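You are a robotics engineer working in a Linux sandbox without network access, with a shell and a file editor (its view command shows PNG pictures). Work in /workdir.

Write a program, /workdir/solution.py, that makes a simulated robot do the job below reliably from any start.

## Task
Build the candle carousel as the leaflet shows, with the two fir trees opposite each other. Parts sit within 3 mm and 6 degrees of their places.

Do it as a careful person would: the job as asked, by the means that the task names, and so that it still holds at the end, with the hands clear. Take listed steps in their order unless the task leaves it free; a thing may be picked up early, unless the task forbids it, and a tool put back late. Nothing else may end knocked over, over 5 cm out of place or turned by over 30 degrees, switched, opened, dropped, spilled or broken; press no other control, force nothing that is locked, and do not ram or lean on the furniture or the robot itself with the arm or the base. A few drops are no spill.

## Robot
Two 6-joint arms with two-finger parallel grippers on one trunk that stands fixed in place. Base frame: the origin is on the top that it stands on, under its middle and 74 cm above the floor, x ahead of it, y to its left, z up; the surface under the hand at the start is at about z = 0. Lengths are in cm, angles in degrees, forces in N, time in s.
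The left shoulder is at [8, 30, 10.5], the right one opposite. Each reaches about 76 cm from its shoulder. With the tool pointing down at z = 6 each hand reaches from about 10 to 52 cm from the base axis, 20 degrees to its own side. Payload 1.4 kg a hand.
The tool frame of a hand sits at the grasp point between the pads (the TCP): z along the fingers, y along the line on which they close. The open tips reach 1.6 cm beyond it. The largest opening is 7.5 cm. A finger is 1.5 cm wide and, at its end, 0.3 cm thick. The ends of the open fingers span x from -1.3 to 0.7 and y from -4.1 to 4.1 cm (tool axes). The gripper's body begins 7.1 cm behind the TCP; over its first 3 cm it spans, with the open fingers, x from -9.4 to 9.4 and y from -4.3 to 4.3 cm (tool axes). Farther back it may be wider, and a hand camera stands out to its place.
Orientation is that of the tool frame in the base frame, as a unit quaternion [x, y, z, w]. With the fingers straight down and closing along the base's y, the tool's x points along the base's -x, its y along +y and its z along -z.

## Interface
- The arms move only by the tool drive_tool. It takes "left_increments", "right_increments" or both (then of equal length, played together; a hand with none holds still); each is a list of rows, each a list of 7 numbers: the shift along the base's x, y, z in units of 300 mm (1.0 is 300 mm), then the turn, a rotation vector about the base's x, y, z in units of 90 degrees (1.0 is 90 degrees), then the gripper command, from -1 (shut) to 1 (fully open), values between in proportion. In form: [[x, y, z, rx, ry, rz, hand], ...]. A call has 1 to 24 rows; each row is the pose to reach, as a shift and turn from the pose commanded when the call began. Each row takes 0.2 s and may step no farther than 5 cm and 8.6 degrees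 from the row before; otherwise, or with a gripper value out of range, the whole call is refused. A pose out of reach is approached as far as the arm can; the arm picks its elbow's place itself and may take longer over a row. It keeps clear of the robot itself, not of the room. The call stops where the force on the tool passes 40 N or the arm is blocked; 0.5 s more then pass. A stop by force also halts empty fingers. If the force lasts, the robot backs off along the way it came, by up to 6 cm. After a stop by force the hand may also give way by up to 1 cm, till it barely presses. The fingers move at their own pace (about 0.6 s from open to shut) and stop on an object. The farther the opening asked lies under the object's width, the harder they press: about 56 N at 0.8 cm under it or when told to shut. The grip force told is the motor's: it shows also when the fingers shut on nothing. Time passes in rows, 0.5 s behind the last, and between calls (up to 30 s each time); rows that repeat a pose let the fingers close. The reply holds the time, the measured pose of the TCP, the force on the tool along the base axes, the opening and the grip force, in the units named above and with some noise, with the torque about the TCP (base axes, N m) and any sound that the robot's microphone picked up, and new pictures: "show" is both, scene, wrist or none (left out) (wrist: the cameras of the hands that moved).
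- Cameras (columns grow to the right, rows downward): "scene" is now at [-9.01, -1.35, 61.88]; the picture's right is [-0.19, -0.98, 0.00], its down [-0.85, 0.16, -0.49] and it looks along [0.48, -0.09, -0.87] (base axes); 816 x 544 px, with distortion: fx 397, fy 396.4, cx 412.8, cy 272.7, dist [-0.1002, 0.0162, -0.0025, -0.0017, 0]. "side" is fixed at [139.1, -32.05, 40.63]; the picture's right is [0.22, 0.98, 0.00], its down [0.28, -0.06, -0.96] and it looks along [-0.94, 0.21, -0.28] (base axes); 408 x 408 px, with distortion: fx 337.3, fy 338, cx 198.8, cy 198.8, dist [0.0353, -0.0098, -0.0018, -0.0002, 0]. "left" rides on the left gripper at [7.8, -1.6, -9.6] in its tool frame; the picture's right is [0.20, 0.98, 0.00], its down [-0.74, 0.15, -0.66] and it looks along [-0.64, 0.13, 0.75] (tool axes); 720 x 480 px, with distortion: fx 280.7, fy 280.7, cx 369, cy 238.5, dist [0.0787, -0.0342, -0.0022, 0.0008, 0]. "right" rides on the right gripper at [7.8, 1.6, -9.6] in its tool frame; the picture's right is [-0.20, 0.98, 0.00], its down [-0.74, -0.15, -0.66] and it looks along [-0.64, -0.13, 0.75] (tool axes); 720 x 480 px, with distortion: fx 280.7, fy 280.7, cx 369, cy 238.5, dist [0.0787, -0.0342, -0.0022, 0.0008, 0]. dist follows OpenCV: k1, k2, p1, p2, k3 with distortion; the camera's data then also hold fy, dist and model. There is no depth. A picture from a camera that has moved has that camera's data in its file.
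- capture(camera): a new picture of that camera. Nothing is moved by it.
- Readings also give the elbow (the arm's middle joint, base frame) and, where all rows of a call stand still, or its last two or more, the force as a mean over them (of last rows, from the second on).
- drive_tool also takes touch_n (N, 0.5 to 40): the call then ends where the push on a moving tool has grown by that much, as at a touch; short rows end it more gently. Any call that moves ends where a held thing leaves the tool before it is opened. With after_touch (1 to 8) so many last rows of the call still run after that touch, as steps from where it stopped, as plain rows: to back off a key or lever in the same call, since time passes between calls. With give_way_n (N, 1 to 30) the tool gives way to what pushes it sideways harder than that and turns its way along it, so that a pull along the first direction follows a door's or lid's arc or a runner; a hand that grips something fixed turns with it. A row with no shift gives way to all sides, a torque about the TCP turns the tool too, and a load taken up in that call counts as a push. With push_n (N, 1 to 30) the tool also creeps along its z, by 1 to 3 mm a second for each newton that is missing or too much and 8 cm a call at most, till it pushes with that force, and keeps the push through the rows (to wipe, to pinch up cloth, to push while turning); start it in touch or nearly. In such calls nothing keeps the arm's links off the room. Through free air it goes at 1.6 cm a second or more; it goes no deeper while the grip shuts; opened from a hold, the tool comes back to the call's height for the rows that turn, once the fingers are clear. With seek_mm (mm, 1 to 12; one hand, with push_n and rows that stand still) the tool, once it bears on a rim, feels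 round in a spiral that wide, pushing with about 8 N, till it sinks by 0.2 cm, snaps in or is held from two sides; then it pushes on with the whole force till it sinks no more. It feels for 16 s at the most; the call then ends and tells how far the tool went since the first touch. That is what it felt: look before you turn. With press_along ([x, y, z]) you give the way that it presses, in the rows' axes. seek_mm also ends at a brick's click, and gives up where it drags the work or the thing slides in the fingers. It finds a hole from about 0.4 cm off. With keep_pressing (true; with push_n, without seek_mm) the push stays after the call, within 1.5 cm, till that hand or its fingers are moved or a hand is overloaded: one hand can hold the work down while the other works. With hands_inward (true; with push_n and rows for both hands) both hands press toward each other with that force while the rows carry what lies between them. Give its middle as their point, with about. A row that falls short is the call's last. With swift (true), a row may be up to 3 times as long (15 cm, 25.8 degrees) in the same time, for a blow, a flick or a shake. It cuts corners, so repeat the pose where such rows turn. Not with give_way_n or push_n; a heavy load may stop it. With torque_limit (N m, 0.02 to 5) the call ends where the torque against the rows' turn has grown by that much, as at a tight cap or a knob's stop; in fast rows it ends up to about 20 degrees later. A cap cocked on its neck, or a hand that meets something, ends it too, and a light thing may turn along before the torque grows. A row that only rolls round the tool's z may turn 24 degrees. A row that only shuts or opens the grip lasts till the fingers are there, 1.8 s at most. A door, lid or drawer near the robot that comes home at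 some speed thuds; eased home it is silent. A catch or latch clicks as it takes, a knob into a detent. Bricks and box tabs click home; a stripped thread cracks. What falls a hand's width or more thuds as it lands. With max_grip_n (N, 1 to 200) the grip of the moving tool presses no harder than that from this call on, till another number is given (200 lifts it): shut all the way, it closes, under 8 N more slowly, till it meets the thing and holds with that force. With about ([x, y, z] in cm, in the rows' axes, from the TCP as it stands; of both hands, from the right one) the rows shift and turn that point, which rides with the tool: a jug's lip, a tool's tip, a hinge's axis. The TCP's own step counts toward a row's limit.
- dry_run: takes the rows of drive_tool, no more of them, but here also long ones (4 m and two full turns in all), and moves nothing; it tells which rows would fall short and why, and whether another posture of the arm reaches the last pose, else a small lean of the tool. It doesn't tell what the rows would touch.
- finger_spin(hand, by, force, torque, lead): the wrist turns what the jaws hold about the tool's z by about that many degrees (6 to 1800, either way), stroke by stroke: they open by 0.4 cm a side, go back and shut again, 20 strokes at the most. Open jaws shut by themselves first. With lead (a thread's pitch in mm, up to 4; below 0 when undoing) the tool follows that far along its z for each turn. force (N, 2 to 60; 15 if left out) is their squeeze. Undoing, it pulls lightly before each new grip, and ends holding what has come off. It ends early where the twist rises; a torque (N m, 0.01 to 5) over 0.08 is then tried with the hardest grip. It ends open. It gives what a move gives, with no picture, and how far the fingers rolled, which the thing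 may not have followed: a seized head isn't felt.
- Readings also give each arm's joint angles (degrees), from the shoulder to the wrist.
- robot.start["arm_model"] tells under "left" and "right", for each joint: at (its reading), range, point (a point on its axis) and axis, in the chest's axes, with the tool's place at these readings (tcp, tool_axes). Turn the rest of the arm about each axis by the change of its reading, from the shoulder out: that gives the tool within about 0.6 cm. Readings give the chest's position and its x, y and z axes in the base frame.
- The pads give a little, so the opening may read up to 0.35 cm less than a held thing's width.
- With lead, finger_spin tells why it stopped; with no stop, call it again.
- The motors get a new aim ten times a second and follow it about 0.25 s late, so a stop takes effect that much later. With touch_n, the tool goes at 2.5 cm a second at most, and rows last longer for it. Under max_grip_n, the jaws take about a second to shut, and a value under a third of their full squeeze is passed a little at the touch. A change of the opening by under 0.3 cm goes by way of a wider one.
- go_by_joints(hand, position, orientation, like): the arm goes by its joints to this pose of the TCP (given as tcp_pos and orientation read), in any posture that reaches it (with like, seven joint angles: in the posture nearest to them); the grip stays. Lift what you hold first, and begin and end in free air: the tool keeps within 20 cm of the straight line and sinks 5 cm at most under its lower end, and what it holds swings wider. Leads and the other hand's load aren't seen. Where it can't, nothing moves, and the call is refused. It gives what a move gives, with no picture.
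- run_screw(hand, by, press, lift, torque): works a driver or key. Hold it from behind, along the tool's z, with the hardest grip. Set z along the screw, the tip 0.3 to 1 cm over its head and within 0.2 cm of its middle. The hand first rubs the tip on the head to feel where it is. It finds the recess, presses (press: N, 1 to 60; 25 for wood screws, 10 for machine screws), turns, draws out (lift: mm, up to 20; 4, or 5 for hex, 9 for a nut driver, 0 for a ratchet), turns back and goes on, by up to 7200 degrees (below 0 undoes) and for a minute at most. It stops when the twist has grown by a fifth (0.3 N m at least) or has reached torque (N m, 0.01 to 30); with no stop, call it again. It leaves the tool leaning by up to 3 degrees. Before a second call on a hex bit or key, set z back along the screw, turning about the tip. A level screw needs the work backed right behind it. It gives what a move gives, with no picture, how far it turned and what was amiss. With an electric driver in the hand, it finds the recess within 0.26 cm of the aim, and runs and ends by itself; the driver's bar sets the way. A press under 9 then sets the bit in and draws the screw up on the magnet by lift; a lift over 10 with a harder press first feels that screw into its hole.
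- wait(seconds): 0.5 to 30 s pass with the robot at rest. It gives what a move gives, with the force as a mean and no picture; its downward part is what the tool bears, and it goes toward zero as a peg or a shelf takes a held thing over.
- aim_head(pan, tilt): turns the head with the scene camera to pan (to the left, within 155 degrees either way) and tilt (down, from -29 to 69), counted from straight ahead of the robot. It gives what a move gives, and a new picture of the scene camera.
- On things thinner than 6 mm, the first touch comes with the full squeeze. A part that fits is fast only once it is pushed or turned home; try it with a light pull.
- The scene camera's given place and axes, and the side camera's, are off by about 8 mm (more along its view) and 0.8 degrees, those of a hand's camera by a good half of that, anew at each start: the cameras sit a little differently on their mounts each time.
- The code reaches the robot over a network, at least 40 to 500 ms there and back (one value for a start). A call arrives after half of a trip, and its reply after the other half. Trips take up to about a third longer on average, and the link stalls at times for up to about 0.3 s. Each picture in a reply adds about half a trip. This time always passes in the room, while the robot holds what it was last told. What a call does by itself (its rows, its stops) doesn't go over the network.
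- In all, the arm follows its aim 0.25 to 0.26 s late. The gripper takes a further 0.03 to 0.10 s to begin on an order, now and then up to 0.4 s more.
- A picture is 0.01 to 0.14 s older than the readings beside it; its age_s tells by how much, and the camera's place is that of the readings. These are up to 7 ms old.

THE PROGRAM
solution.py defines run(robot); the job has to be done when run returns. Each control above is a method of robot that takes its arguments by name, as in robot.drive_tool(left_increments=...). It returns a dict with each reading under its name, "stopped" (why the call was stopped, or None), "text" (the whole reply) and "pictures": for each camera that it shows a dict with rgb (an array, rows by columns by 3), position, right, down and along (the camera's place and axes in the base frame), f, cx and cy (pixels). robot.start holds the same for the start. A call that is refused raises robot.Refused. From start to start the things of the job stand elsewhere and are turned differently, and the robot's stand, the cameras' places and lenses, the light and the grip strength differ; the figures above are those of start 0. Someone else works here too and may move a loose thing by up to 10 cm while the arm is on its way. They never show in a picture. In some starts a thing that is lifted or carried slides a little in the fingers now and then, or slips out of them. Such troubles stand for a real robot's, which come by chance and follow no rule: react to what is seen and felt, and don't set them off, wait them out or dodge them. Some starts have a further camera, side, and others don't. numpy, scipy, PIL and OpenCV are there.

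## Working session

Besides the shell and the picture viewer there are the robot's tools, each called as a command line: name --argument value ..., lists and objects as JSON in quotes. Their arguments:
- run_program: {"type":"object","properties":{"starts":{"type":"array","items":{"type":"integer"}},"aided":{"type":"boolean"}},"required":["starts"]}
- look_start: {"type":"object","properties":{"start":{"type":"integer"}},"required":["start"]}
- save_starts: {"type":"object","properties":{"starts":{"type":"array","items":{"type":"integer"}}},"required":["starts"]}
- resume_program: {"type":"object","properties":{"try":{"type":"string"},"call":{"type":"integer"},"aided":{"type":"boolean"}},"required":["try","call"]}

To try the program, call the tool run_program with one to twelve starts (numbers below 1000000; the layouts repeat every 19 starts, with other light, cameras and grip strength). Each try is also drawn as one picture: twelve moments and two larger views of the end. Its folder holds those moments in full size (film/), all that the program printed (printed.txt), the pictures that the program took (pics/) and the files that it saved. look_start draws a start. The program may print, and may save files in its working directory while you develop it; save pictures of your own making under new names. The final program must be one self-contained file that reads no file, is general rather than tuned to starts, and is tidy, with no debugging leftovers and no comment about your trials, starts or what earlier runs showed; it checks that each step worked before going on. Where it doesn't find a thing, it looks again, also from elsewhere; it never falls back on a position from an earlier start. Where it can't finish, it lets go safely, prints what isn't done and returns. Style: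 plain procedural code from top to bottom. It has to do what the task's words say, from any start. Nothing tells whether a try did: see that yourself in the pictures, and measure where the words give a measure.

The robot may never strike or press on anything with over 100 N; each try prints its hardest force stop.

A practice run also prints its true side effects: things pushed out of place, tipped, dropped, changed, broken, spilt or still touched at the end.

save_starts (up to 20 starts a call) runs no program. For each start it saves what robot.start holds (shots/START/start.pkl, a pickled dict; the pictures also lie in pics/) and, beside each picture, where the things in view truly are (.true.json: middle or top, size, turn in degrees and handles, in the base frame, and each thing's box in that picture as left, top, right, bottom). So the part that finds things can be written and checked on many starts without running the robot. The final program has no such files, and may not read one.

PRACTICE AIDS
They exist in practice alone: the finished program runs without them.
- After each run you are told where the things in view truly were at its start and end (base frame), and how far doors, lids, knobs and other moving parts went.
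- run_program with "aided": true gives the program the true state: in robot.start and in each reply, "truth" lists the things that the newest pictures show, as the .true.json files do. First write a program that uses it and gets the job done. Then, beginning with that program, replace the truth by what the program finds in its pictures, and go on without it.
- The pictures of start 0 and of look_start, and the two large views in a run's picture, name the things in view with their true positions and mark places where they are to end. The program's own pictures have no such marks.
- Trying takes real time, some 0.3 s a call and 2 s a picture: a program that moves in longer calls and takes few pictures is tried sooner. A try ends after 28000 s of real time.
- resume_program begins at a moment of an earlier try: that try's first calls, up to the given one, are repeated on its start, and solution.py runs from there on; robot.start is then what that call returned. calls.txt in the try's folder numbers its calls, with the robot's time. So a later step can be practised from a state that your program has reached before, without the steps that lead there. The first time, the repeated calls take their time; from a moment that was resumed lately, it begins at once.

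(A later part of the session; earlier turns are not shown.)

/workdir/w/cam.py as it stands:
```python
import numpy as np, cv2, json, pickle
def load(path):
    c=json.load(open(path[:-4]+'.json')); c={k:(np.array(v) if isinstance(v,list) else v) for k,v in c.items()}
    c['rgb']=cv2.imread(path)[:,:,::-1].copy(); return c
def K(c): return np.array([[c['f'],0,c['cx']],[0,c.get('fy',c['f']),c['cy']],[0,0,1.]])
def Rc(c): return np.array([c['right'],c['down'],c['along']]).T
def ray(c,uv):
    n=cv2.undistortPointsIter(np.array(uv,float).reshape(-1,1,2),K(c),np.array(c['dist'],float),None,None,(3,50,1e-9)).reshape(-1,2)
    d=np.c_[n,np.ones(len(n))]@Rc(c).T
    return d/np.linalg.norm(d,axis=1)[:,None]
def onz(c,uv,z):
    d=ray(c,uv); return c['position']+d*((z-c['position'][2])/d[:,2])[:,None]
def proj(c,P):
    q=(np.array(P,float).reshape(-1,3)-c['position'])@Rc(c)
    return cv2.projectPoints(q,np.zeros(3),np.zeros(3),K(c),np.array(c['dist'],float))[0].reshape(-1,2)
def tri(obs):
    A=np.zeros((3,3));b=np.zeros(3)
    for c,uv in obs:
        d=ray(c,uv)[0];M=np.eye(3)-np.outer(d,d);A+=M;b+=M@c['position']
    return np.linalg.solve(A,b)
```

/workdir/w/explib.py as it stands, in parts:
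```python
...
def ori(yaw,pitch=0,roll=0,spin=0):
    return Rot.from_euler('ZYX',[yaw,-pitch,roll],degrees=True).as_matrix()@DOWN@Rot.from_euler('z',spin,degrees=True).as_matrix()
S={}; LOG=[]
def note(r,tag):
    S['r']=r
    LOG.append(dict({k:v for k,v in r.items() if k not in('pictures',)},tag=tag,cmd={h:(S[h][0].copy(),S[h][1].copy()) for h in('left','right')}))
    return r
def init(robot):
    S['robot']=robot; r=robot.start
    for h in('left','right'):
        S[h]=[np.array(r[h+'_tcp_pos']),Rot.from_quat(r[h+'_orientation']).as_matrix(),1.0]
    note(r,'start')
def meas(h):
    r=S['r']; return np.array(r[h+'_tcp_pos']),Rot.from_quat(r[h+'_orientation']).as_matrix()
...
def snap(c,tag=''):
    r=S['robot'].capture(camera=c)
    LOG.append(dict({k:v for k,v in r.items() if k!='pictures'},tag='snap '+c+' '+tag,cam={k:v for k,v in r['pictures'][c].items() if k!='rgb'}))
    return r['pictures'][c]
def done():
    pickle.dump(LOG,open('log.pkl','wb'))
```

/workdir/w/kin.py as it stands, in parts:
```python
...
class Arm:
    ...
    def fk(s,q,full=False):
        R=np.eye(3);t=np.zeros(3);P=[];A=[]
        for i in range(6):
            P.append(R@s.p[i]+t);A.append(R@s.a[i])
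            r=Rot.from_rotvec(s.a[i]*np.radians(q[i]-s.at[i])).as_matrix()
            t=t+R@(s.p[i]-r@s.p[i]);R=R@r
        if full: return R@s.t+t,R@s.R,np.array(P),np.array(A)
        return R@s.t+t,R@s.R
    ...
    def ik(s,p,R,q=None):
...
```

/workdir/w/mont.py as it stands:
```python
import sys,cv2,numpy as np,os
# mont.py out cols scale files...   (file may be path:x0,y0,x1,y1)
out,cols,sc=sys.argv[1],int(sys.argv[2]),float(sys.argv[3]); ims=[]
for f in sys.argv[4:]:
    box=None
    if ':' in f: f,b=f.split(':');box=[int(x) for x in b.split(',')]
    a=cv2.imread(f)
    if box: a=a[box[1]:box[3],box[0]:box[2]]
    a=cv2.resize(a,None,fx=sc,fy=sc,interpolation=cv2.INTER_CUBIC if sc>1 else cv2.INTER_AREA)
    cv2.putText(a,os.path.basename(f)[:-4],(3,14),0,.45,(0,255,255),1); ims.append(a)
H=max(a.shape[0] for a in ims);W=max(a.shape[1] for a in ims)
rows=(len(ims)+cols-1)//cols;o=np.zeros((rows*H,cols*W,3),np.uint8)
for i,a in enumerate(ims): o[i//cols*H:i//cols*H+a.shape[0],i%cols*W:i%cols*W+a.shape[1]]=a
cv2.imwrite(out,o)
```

View /workdir/w/a.png

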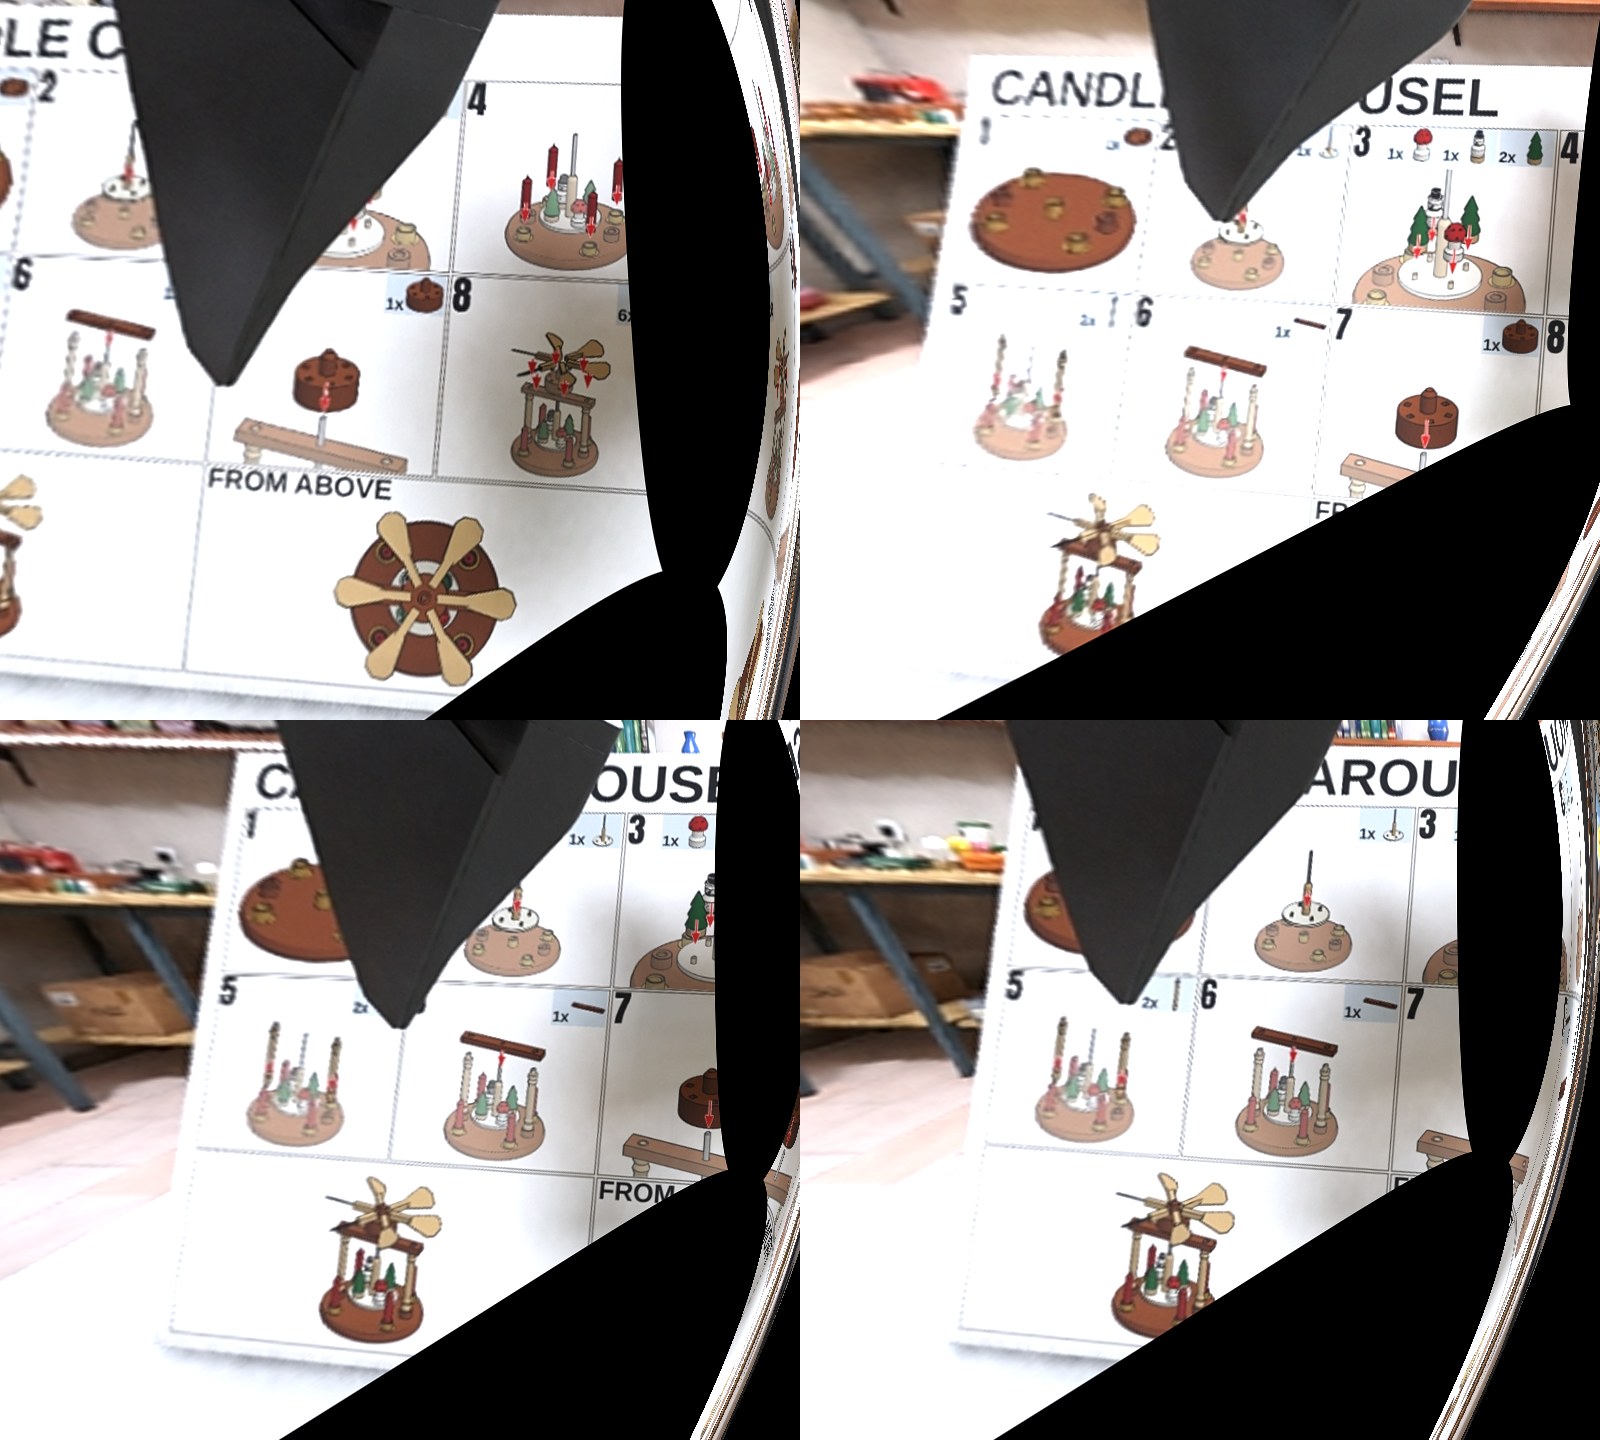

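```bash
cd /workdir/runs/003_start7/pics; python3 ../../../w/mont.py /workdir/w/a.png 2 1.2 021_right.png 023_right.png 025_right.png 031_left.png
```

```text
(no output)
```

View /workdir/w/a.png

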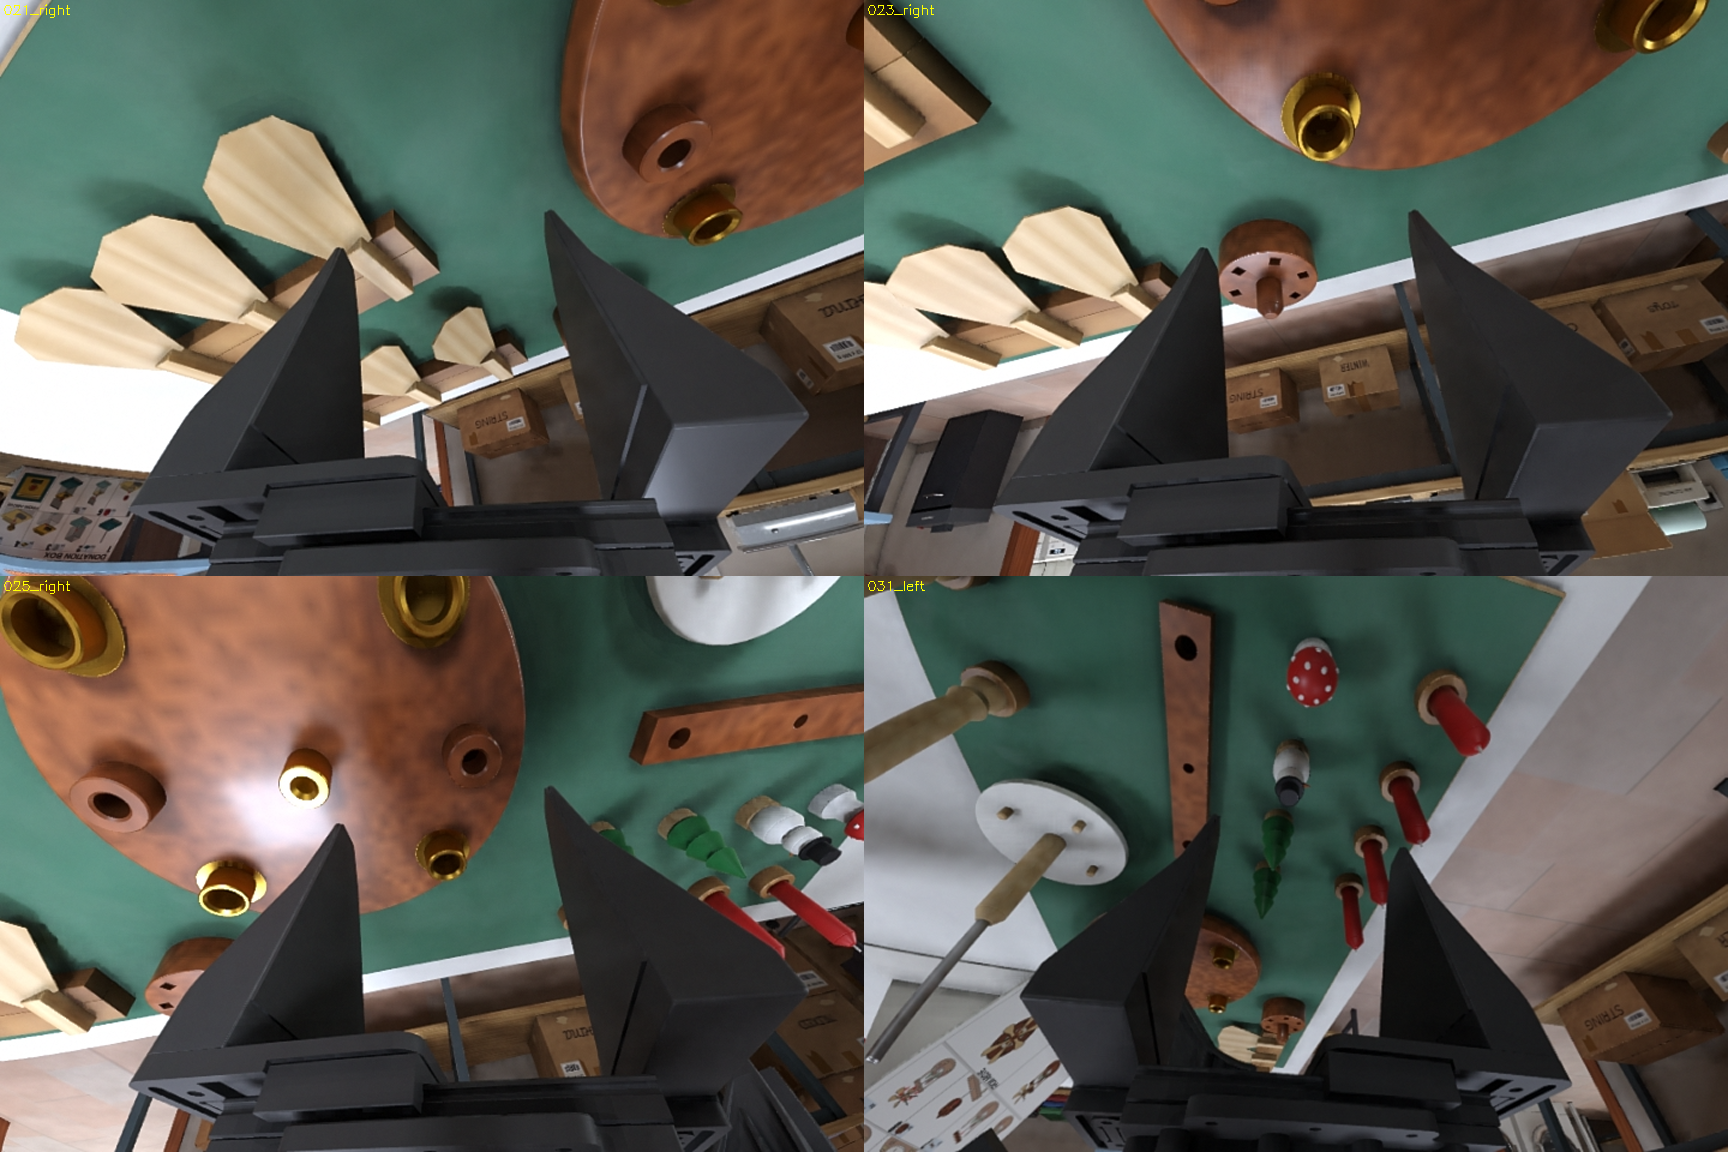

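```bash
cd /workdir
cd w; cat > t3.py <<'EOF'
from kin import *
import pickle
d=pickle.load(open('../shots/0/start.pkl','rb'))
A=Arm(d['arm_model']['right'])
print('min pitch (joint4<=84, elbow>=12): rows z, cols r')
rs=[20,30,35,40,45,50,55,58,62,66,70]
print('   ',rs)
for z in [1.5,3,6,9,12,15,18,21,24,27]:
    o=[]
    for r in rs:
        m=None
        for p in range(-20,91,2):
            q,e=A.ik(np.array([6+r,-30,z]),ori(0,p))
            if e<.02 and q[3]<=84 and q[2]>=12: m=p;break
        o.append(m)
    print(z,o)
EOF
python3 t3.py
```

```text
min pitch (joint4<=84, elbow>=12): rows z, cols r
    [20, 30, 35, 40, 45, 50, 55, 58, 62, 66, 70]
1.5 [-20, -20, -18, -10, -2, 8, 20, 26, 36, 46, 56]
3 [-20, -20, -16, -8, 0, 10, 20, 28, 36, 46, 56]
6 [-20, -18, -12, -4, 4, 12, 24, 30, 38, 48, 58]
9 [-20, -12, -6, 0, 8, 16, 26, 32, 42, 50, 60]
12 [-12, -6, -2, 4, 12, 20, 30, 36, 44, 54, 62]
15 [-2, 0, 4, 10, 16, 24, 34, 40, 48, 56, 66]
18 [6, 8, 10, 14, 20, 28, 38, 42, 50, 60, 68]
21 [16, 14, 16, 20, 24, 32, 42, 46, 54, 64, 72]
24 [24, 20, 22, 24, 30, 36, 46, 52, 58, 66, 76]
27 [30, 26, 28, 30, 34, 42, 50, 56, 64, 72, 80]
```

```bash
cd /workdir
cat >> w/explib.py <<'EOF'
import sys; sys.path.insert(0,'/workdir/w')
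from kin import Arm
ARM={}
def arms():
    for h in('left','right'): ARM[h]=Arm(S['robot'].start['arm_model'][h])
def jq(h): return np.array(S['r'][h+'_joint angles'])[[0,1,3,4,5,6]]
def rows_to(h,poses,g=None,tag='',quiet=False,**kw):
    p0,R0,g0=S[h]; g=g0 if g is None else g
    rows=[[float(x) for x in list((p-p0)/30)+list(np.degrees(Rot.from_matrix(R@R0.T).as_rotvec())/90)+[g]] for p,R in poses]
    r=S['robot'].drive_tool(**{h+'_increments':rows},**dict(dict(show='none'),**kw))
    S[h]=[poses[-1][0],poses[-1][1],g]; note(r,tag)
    m,Rm=meas(h); p,R=poses[-1]
    if not quiet: print(tag,h,'t',r['time_s'],'cmd',p.round(2),'err',(m-p).round(2),np.degrees(Rot.from_matrix(Rm@R.T).as_rotvec()).round(1),'F',r[h+'_contact_force'],'q',r[h+'_joint angles'],r['stopped'], 'SHORT' if 'out of reach' in r['text'] else '')
    return r
def jmove(h,p,R,g=None,tag='',**kw):
    A=ARM[h]; q0,_=A.ik(S[h][0],S[h][1],jq(h)); q1,e=A.ik(np.array(p,float),R,q0)
    if e>.05 or q1[3]>86.5: print('UNREACHABLE',tag,p,q1.round()); return None
    n=1
    while True:
        P=[A.fk(q0+(q1-q0)*k/n) for k in range(n+1)]
        if all(np.linalg.norm(a[0]-b[0])<3 and Rot.from_matrix(a[1]@b[1].T).magnitude()<.13 for a,b in zip(P,P[1:])): break
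        n+=1
    P=P[1:]+[P[-1]]
    for i in range(0,len(P),24): r=rows_to(h,P[i:i+24],g,tag,**kw)
    return r
EOF
cat > w/e2.py <<'EOF'
def run(robot):
    init(robot); arms()
    # gripper shape
    jmove('right',[48,-20,20],ori(14,35)); jmove('left',[44,20,24],ori(-20,40))
    jmove('right',[52,-8,22],ori(25,45))
    jmove('left',[44,12,24],ori(-60,42));snap('left');snap('scene');snap('side')
    jmove('right',[52,-8,22],ori(25,45,0,80));snap('left');snap('scene')
    jmove('right',[52,-8,22],ori(25,45,0,-80));snap('left');snap('scene')
    jmove('right',[52,-8,22],ori(25,45),g=-1);rows_to('right',[S['right'][:2]]*3);snap('left');snap('right')
    jmove('left',[44,20,24],ori(-20,40))
    # small steps
    R=ori(30,25); p=np.array([41,-10,13.]); jmove('right',p,R,g=1)
    for ax in range(3):
        for s in [1]*6+[-1]*12+[1]*6:
            p=p+np.eye(3)[ax]*.1*s; rows_to('right',[(p,R)],tag=f'step{ax}',quiet=True)
    # calibration views
    rng=np.random.default_rng(1)
    for i in range(24):
        yaw=30+rng.uniform(-35,35); pi=rng.uniform(12,38)
        p=np.array([42,-10,12.])+rng.uniform(-1,1,3)*[5,5,3]
        if jmove('right',p,ori(yaw,pi,rng.uniform(-8,8)),tag='cal'): snap('right')
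    jmove('right',[50,-22,18],ori(10,35))
    for i in range(16):
        yaw=-48+rng.uniform(-25,25); pi=rng.uniform(26,42)
        p=np.array([41,-5,14.])+rng.uniform(-1,1,3)*[3,4,2]
        if jmove('left',p,ori(yaw,pi,rng.uniform(-8,8)),tag='cal'): snap('left')
    done()
EOF
cat w/explib.py w/e2.py > solution.py
```

```text
(no output)
```

run_program --starts '[7,4]'

```text
start 7: the program ran to its end; ended at 150 s after 170 calls; force stops 0; side effects: none; picture: runs/004_start7/film.png
truly, at the start (base frame, cm): carousel base middle [41.0, -9.9, 2.8], turned 135.0 degrees; carousel turntable middle [23.3, -2.8, 9.3], turned 135.0 degrees; wooden fir tree middle [35.4, 7.1, 3.5], turned 135.0 degrees; wooden snowman middle [27.6, 14.8, 3.4], turned 135.0 degrees; wooden fir tree middle [31.5, 11.0, 3.5], turned 135.0 degrees; wooden toadstool middle [23.7, 18.7, 2.8], turned 135.0 degrees; red candle middle [40.7, 12.4, 4.2], turned 135.0 degrees; red candle middle [36.8, 16.3, 4.2], turned 135.0 degrees; red candle middle [32.9, 20.2, 4.2], turned 135.0 degrees; red candle middle [29.0, 24.0, 4.2], turned 135.0 degrees; carousel pillar middle [15.6, 2.8, 7.9], turned 135.0 degrees; carousel pillar middle [11.3, 7.1, 7.9], turned 135.0 degrees; carousel crossbar middle [24.4, 8.8, 1.3], turned 135.0 degrees; carousel hub middle [59.0, -7.4, 3.2], turned 135.0 degrees; carousel vane middle [72.5, -25.8, 2.5], turned -135.0 degrees; carousel vane middle [67.5, -20.9, 2.5], turned -135.0 degrees
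truly, at the end (base frame, cm): carousel base middle [41.0, -9.9, 2.8], turned 135.0 degrees; carousel turntable middle [23.3, -2.8, 9.3], turned 135.0 degrees; wooden fir tree middle [35.4, 7.1, 3.5], turned 135.0 degrees; wooden snowman middle [27.6, 14.8, 3.4], turned 135.0 degrees; wooden fir tree middle [31.5, 11.0, 3.5], turned 135.0 degrees; wooden toadstool middle [23.7, 18.7, 2.8], turned 135.0 degrees; red candle middle [40.7, 12.4, 4.2], turned 135.0 degrees; red candle middle [36.8, 16.3, 4.2], turned 135.0 degrees; red candle middle [32.9, 20.2, 4.2], turned 135.0 degrees; red candle middle [29.0, 24.0, 4.2], turned 135.0 degrees; carousel pillar middle [15.6, 2.8, 7.9], turned 135.0 degrees; carousel pillar middle [11.3, 7.1, 7.9], turned 135.0 degrees; carousel crossbar middle [24.4, 8.8, 1.3], turned 135.0 degrees; carousel hub middle [59.0, -7.4, 3.2], turned 135.0 degrees; carousel vane middle [72.5, -25.8, 2.5], turned -135.0 degrees; carousel vane middle [67.5, -20.9, 2.5], turned -135.0 degrees
.05] [-0.4 -0.2  0.1] F [-2.9, -0.5, -1.7] q [10.4, 16.5, 0.0, 77.1, 51.2, 90.5, 0.0] None 
cal left t 126.2 cmd [39.77 -2.85 14.1 ] err [0.13 0.12 0.22] [ 0.  -0.2  0.3] F [1.5, -0.5, 1.8] q [41.2, 19.0, 0.0, 84.0, 39.0, 80.7, -5.0] None 
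cal left t 128.1 cmd [39.77 -2.22 12.5 ] err [0.01 0.05 0.09] [-0.4 -0.3 -0.3] F [-1.9, 2.8, -0.7] q [47.2, 25.0, 0.0, 76.6, 48.7, 105.1, 19.3] None 
cal left t 130.1 cmd [39.39 -2.27 13.56] err [-0.08 -0.07 -0.24] [0.4 0.1 0.2] F [4.1, -6.2, 2.1] q [44.8, 21.8, 0.0, 80.0, 45.6, 87.7, -15.8] None 
cal left t 131.8 cmd [41.13 -6.53 13.58] err [-0.12  0.31  0.02] [ 0.   0.2 -0.1] F [-1.6, 3.3, -1.5] q [49.2, 28.7, 0.0, 71.1, 44.2, 101.5, 6.1] None 
cal left t 133.4 cmd [42.55 -6.12 14.57] err [-0.13 -0.1  -0.38] [0.5 0.2 0.4] F [-0.2, -0.1, -0.9] q [41.2, 28.4, 0.0, 71.7, 41.3, 74.3, -16.5] None 
cal left t 134.7 cmd [38.1  -5.05 15.89] err [ 0.03  0.03 -0.51] [ 0.3  0.3 -0.2] F [-0.6, 0.4, -3.3] q [45.2, 25.1, 0.0, 70.9, 51.2, 81.5, -7.5] None 
cal left t 136.1 cmd [39.26 -1.76 12.07] err [-0.01 -0.09 -0.15] [ 0.1  0.3 -0.2] F [3.0, -3.5, 2.3] q [43.5, 20.9, 0.0, 84.4, 41.7, 90.9, 6.5] None 
cal left t 137.6 cmd [43.09 -4.15 15.22] err [0.11 0.1  0.17] [-0.5 -0.1 -0.1] F [-3.6, 4.4, -2.7] q [44.9, 39.4, 0.0, 46.8, 65.8, 102.4, 19.3] None 
cal left t 139.4 cmd [38.16 -5.43 13.49] err [ 0.08  0.06 -0.25] [0.2 0.4 0.4] F [-1.2, 1.9, -1.1] q [46.3, 21.1, 0.0, 83.1, 38.4, 84.5, -6.3] None 
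cal left t 140.7 cmd [41.37 -5.9  15.17] err [-0.08 -0.06 -0.03] [-0.2 -0.3  0.1] F [-9.4, 8.6, -5.9] q [44.2, 38.0, 0.0, 49.9, 63.6, 80.9, -19.6] None 
cal left t 142.5 cmd [41.61 -6.7  15.13] err [ 0.02 -0.02 -0.38] [0.2 0.5 0.2] F [4.3, -2.6, 1.7] q [46.7, 29.8, 0.0, 66.8, 46.5, 96.1, 13.4] None 
cal left t 144.3 cmd [41.24 -2.81 14.12] err [-0.07 -0.13 -0.3 ] [0.3 0.3 0.5] F [1.4, -1.4, 0.9] q [39.1, 21.0, 0.0, 82.9, 38.3, 72.6, -22.9] None 
cal left t 145.6 cmd [42.05 -4.44 12.63] err [-0.06 -0.1   0.18] [-0.2 -0.2  0.3] F [-3.3, 4.2, -2.0] q [43.8, 33.4, 0.0, 63.0, 54.2, 83.7, -23.8] None 
cal left t 146.8 cmd [38.86 -3.26 13.11] err [ 0.07 -0.21 -0.13] [0.3 0.2 0.1] F [3.1, -3.2, 1.4] q [40.8, 26.3, 0.0, 74.1, 50.5, 71.2, -21.3] None 
cal left t 148.1 cmd [39.15 -4.7  13.8 ] err [-0.04  0.    0.21] [-0.5  0.1 -0.1] F [-6.5, 7.7, -4.2] q [46.5, 28.5, 0.0, 67.8, 54.1, 85.1, -21.0] None 
cal left t 150.2 cmd [42.03 -2.24 15.75] err [-0.16 -0.16 -0.23] [ 0.3  0.6 -0.8] F [-2.1, 1.2, -0.9] q [41.7, 21.1, 0.0, 78.5, 41.7, 92.1, 12.4] None

start 4: the program ran to its end; ended at 152 s after 170 calls; force stops 0; side effects: none; picture: runs/004_start4/film.png
truly, at the start (base frame, cm): carousel base middle [41.0, -9.9, 2.8], turned 135.0 degrees; carousel turntable middle [23.3, -2.8, 9.3], turned 135.0 degrees; wooden fir tree middle [35.4, 7.1, 3.5], turned 135.0 degrees; wooden snowman middle [27.6, 14.8, 3.4], turned 135.0 degrees; wooden fir tree middle [31.5, 11.0, 3.5], turned 135.0 degrees; wooden toadstool middle [23.7, 18.7, 2.8], turned 135.0 degrees; red candle middle [40.7, 12.4, 4.2], turned 135.0 degrees; red candle middle [36.8, 16.3, 4.2], turned 135.0 degrees; red candle middle [32.9, 20.2, 4.2], turned 135.0 degrees; red candle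 middle [29.0, 24.0, 4.2], turned 135.0 degrees; carousel pillar middle [15.6, 2.8, 7.9], turned 135.0 degrees; carousel pillar middle [11.3, 7.1, 7.9], turned 135.0 degrees; carousel crossbar middle [24.4, 8.8, 1.3], turned 135.0 degrees; carousel hub middle [59.0, -7.4, 3.2], turned 135.0 degrees; carousel vane middle [72.5, -25.8, 2.5], turned -135.0 degrees; carousel vane middle [67.5, -20.9, 2.5], turned -135.0 degrees
truly, at the end (base frame, cm): carousel base middle [41.0, -9.9, 2.8], turned 135.0 degrees; carousel turntable middle [23.3, -2.8, 9.3], turned 135.0 degrees; wooden fir tree middle [35.4, 7.1, 3.5], turned 135.0 degrees; wooden snowman middle [27.6, 14.8, 3.4], turned 135.0 degrees; wooden fir tree middle [31.5, 11.0, 3.5], turned 135.0 degrees; wooden toadstool middle [23.7, 18.7, 2.8], turned 135.0 degrees; red candle middle [40.7, 12.4, 4.2], turned 135.0 degrees; red candle middle [36.8, 16.3, 4.2], turned 135.0 degrees; red candle middle [32.9, 20.2, 4.2], turned 135.0 degrees; red candle middle [29.0, 24.0, 4.2], turned 135.0 degrees; carousel pillar middle [15.6, 2.8, 7.9], turned 135.0 degrees; carousel pillar middle [11.3, 7.1, 7.9], turned 135.0 degrees; carousel crossbar middle [24.4, 8.8, 1.3], turned 135.0 degrees; carousel hub middle [59.0, -7.4, 3.2], turned 135.0 degrees; carousel vane middle [72.5, -25.8, 2.5], turned -135.0 degrees; carousel vane middle [67.5, -20.9, 2.5], turned -135.0 degrees
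-0.4 -0.3  0.2] F [0.9, -0.3, 2.4] q [10.3, 16.5, 0.0, 77.1, 51.1, 90.5, -0.1] None 
cal left t 127.0 cmd [39.77 -2.85 14.1 ] err [0.3  0.09 0.47] [-0.1 -0.3  0.3] F [-4.4, 5.0, -2.4] q [41.0, 19.2, 0.0, 83.3, 39.3, 80.5, -5.1] None 
cal left t 128.8 cmd [39.77 -2.22 12.5 ] err [-0.04  0.14  0.04] [-0.2 -0.3 -0.3] F [-1.0, 2.5, -0.8] q [47.2, 25.0, 0.0, 76.7, 48.8, 105.3, 19.3] None 
cal left t 130.9 cmd [39.39 -2.27 13.56] err [-0.09 -0.14 -0.13] [ 0.3  0.2 -0.2] F [0.1, -0.1, -0.4] q [44.8, 21.9, 0.0, 79.6, 45.9, 87.3, -16.0] None 
cal left t 132.5 cmd [41.13 -6.53 13.58] err [-0.09  0.24  0.17] [-0.   0.2 -0.3] F [-2.1, 3.2, -0.5] q [49.2, 28.8, 0.0, 70.5, 44.6, 101.2, 5.9] None 
cal left t 134.3 cmd [42.55 -6.12 14.57] err [-0.15 -0.14 -0.16] [0.3 0.2 0.1] F [8.4, -7.0, 3.3] q [41.1, 28.3, 0.0, 71.4, 41.5, 73.9, -16.8] None 
cal left t 135.5 cmd [38.1  -5.05 15.89] err [ 0.14 -0.18 -0.2 ] [ 0.1  0.  -0.3] F [0.5, -1.6, 0.8] q [45.4, 25.4, 0.0, 69.9, 51.5, 81.7, -7.5] None 
cal left t 137.0 cmd [39.26 -1.76 12.07] err [ 0.04 -0.29 -0.16] [ 0.4  0.2 -0.6] F [2.0, -3.8, 1.8] q [43.7, 21.5, 0.0, 83.5, 42.2, 91.2, 6.2] None 
cal left t 138.6 cmd [43.09 -4.15 15.22] err [-0.07 -0.03  0.24] [-0.5 -0.1 -0.1] F [-8.2, 10.1, -6.2] q [45.2, 39.5, 0.0, 46.6, 66.0, 102.6, 19.6] None 
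cal left t 140.5 cmd [38.16 -5.43 13.49] err [ 0.06  0.18 -0.29] [0.5 0.3 0.7] F [2.5, -2.3, 1.4] q [46.4, 20.9, 0.0, 83.4, 38.3, 85.0, -6.2] None 
cal left t 141.7 cmd [41.37 -5.9  15.17] err [-0.17  0.05  0.06] [-0.1 -0.2  0.1] F [-3.3, 3.6, -2.8] q [44.1, 37.7, 0.0, 50.1, 63.8, 80.8, -19.7] None 
cal left t 143.6 cmd [41.61 -6.7  15.13] err [-0.03  0.26 -0.31] [ 0.4  0.6 -0.2] F [2.0, -1.9, 2.0] q [46.5, 29.4, 0.0, 67.3, 46.6, 95.9, 13.0] None 
cal left t 145.6 cmd [41.24 -2.81 14.12] err [ 0.   -0.11 -0.15] [0.5 0.4 0.1] F [3.1, -2.8, 1.3] q [39.0, 21.4, 0.0, 81.9, 39.3, 72.4, -23.3] None 
cal left t 146.8 cmd [42.05 -4.44 12.63] err [0.02 0.1  0.17] [-0.4  0.2  0.1] F [-3.5, 3.2, -0.8] q [43.4, 33.2, 0.0, 63.2, 54.2, 83.1, -24.1] None 
cal left t 148.1 cmd [38.86 -3.26 13.11] err [-0.07 -0.05 -0.11] [ 0.5 -0.1 -0.3] F [6.9, -4.6, 3.3] q [40.8, 25.7, 0.0, 74.9, 50.3, 71.3, -21.8] None 
cal left t 149.4 cmd [39.15 -4.7  13.8 ] err [0.02 0.1  0.09] [-0.1 -0.1  0.2] F [-1.7, 2.3, -1.7] q [46.5, 28.5, 0.0, 67.9, 54.1, 85.5, -21.0] None 
cal left t 151.4 cmd [42.03 -2.24 15.75] err [-0.11 -0.16 -0.2 ] [ 0.4  0.2 -0.7] F [6.0, -5.2, 3.0] q [41.8, 21.0, 0.0, 78.6, 41.5, 92.5, 12.2] None
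```

```bash
cd /workdir; cd runs/004_start7; ls pics/*.png | head -16 | tr '\n' ' '; grep UNR printed.txt; python3 -c "
import pickle,numpy as np
L=pickle.load(open('log.pkl','rb'))
S=[l for l in L if l['tag'].startswith('step')]
for l in S[:48]:
    print(l['tag'],(l['cmd']['right'][0]-[41,-10,13]).round(1),(np.array(l['right_tcp_pos'])-[41,-10,13]).round(2),l['right_contact_force'],l['time_s'])
" | awk 'NR%2==1'
```

```text
pics/000_left.png pics/000_right.png pics/000_scene.png pics/000_side.png pics/006_left.png pics/007_scene.png pics/008_side.png pics/010_left.png pics/011_scene.png pics/014_left.png pics/015_scene.png pics/018_left.png pics/019_right.png pics/106_right.png pics/109_right.png pics/111_right.png UNREACHABLE cal [45.55226974 -6.38716504 14.25922258] [31. 49. 30. 88. 96. 22.]
step0 [0.1 0.  0. ] [0.22 0.01 0.04] [2.4, 1.1, 1.1] 25.5
step0 [0.3 0.  0. ] [ 0.25 -0.06  0.06] [-0.3, 0.5, -0.6] 27.0
step0 [0.5 0.  0. ] [ 0.41 -0.04  0.05] [-1.4, -0.6, -0.9] 28.5
step0 [0.5 0.  0. ] [0.51 0.01 0.04] [-0.9, 0.4, -0.3] 30.1
step0 [0.3 0.  0. ] [0.43 0.09 0.01] [1.2, 1.3, 0.4] 31.6
step0 [0.1 0.  0. ] [ 0.16 -0.08 -0.11] [6.2, 3.9, 2.8] 33.1
step0 [-0.1  0.   0. ] [-0.06 -0.06 -0.08] [4.4, 2.0, 3.0] 34.6
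step0 [-0.3  0.   0. ] [-0.23 -0.01 -0.07] [6.3, 3.0, 2.9] 36.1
step0 [-0.5  0.   0. ] [-0.42 -0.12 -0.08] [2.5, 1.1, 3.1] 37.7
step0 [-0.5  0.   0. ] [-0.58 -0.14 -0.11] [-1.5, -0.6, -0.3] 39.2
step0 [-0.3  0.   0. ] [-0.44 -0.09  0.01] [-3.1, -2.8, -1.8] 40.7
step0 [-0.1  0.   0. ] [-0.25 -0.06  0.04] [-1.5, -0.4, -0.3] 42.2
step1 [0.  0.1 0. ] [-0.13  0.03  0.01] [-2.4, -1.4, -2.0] 43.7
step1 [0.  0.3 0. ] [-0.05  0.2   0.03] [-0.4, -1.0, -0.1] 45.2
step1 [0.  0.5 0. ] [-0.06  0.45  0.05] [-0.7, -0.8, -0.3] 46.8
step1 [0.  0.5 0. ] [-0.07  0.49  0.  ] [-1.3, -1.0, -1.4] 48.3
step1 [0.  0.3 0. ] [-0.04  0.44  0.  ] [0.3, 0.9, 0.4] 49.8
step1 [0.  0.1 0. ] [ 0.04  0.23 -0.01] [0.4, -0.3, -0.7] 51.3
step1 [ 0.  -0.1  0. ] [ 0.08  0.07 -0.09] [2.7, 1.1, 1.6] 52.8
step1 [ 0.  -0.3  0. ] [ 0.03 -0.18 -0.1 ] [1.5, 1.5, 0.4] 54.4
step1 [ 0.  -0.5  0. ] [ 0.05 -0.46 -0.06] [-3.6, -1.4, -2.5] 55.9
step1 [ 0.  -0.5  0. ] [ 0.04 -0.49 -0.04] [0.4, 1.1, -0.2] 57.4
step1 [ 0.  -0.3  0. ] [ 0.01 -0.37 -0.03] [0.7, 0.0, 1.2] 58.9
step1 [ 0.  -0.1  0. ] [-0.07 -0.21 -0.02] [-1.5, -1.2, -1.5] 60.5
```

```bash
cd /workdir/runs/004_start7/pics; python3 ../../../w/mont.py /workdir/w/a.png 2 1 006_left.png 010_left.png 014_left.png 019_right.png
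```

```text
(no output)
```

View /workdir/w/a.png

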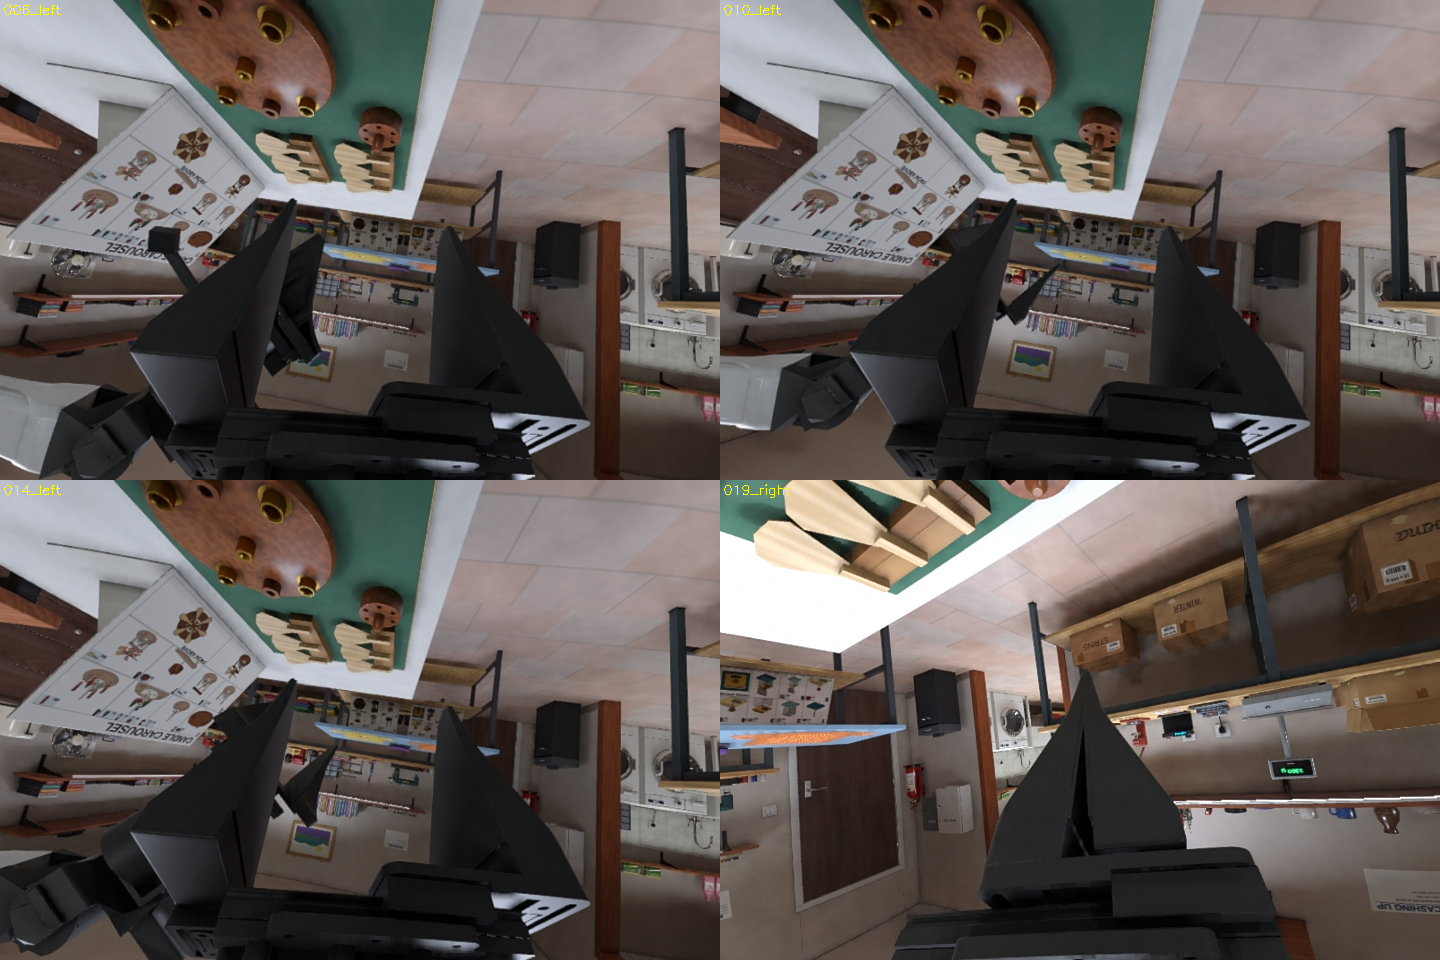

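```bash
cd /workdir/w; cat > t4.py <<'EOF'
from cam import *
from scipy.spatial.transform import Rotation as Rot
D='../runs/004_start7/'
L=pickle.load(open(D+'log.pkl','rb'))
def state(i):
    while 'right_tcp_pos' not in L[i]: i-=1
    return np.array(L[i]['right_tcp_pos']),Rot.from_quat(L[i]['right_orientation']).as_matrix()
idx=[i for i,l in enumerate(L) if l['tag'].startswith('snap')]
outs=[]
for f,i,sc in [('007_scene',idx[1],4),('011_scene',idx[4],4),('008_side',idx[2],5),('006_left',idx[0],3),('010_left',idx[3],3),('015_scene',idx[6],4)]:
    c=load(D+'pics/'+f+'.png');p,R=state(i)
    ctr=proj(c,p+R@[1,0,-7])[0];W=600
    M=np.array([[sc,0,W/2-sc*ctr[0]],[0,sc,W/2-sc*ctr[1]]])
    a=cv2.warpAffine((255*(c['rgb'][:,:,::-1]/255)**.55).astype(np.uint8),M,(W,W),flags=cv2.INTER_CUBIC)
    def ln(A,B,col):
        u=proj(c,[p+R@A,p+R@B])@M[:,:2].T+M[:,2];cv2.line(a,tuple(u[0].astype(int)),tuple(u[1].astype(int)),col,1)
    ln([0,0,1.6],[0,0,-16],(255,0,0))
    for z in(-7.1,-10.1):
        Q=[[3,5,z],[3,-5,z],[-3,-5,z],[-3,5,z]]
        for k in range(4): ln(Q[k],Q[(k+1)%4],(0,255,0))
    ln([0,0,-9.6],[7.8,1.6,-9.6],(0,0,255));ln([0,-4.1,0],[0,4.1,0],(0,255,255))
    outs.append(a)
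cv2.imwrite('a.png',np.vstack([np.hstack(outs[:3]),np.hstack(outs[3:])]))
EOF
python3 t4.py
```

```text
(no output)
```

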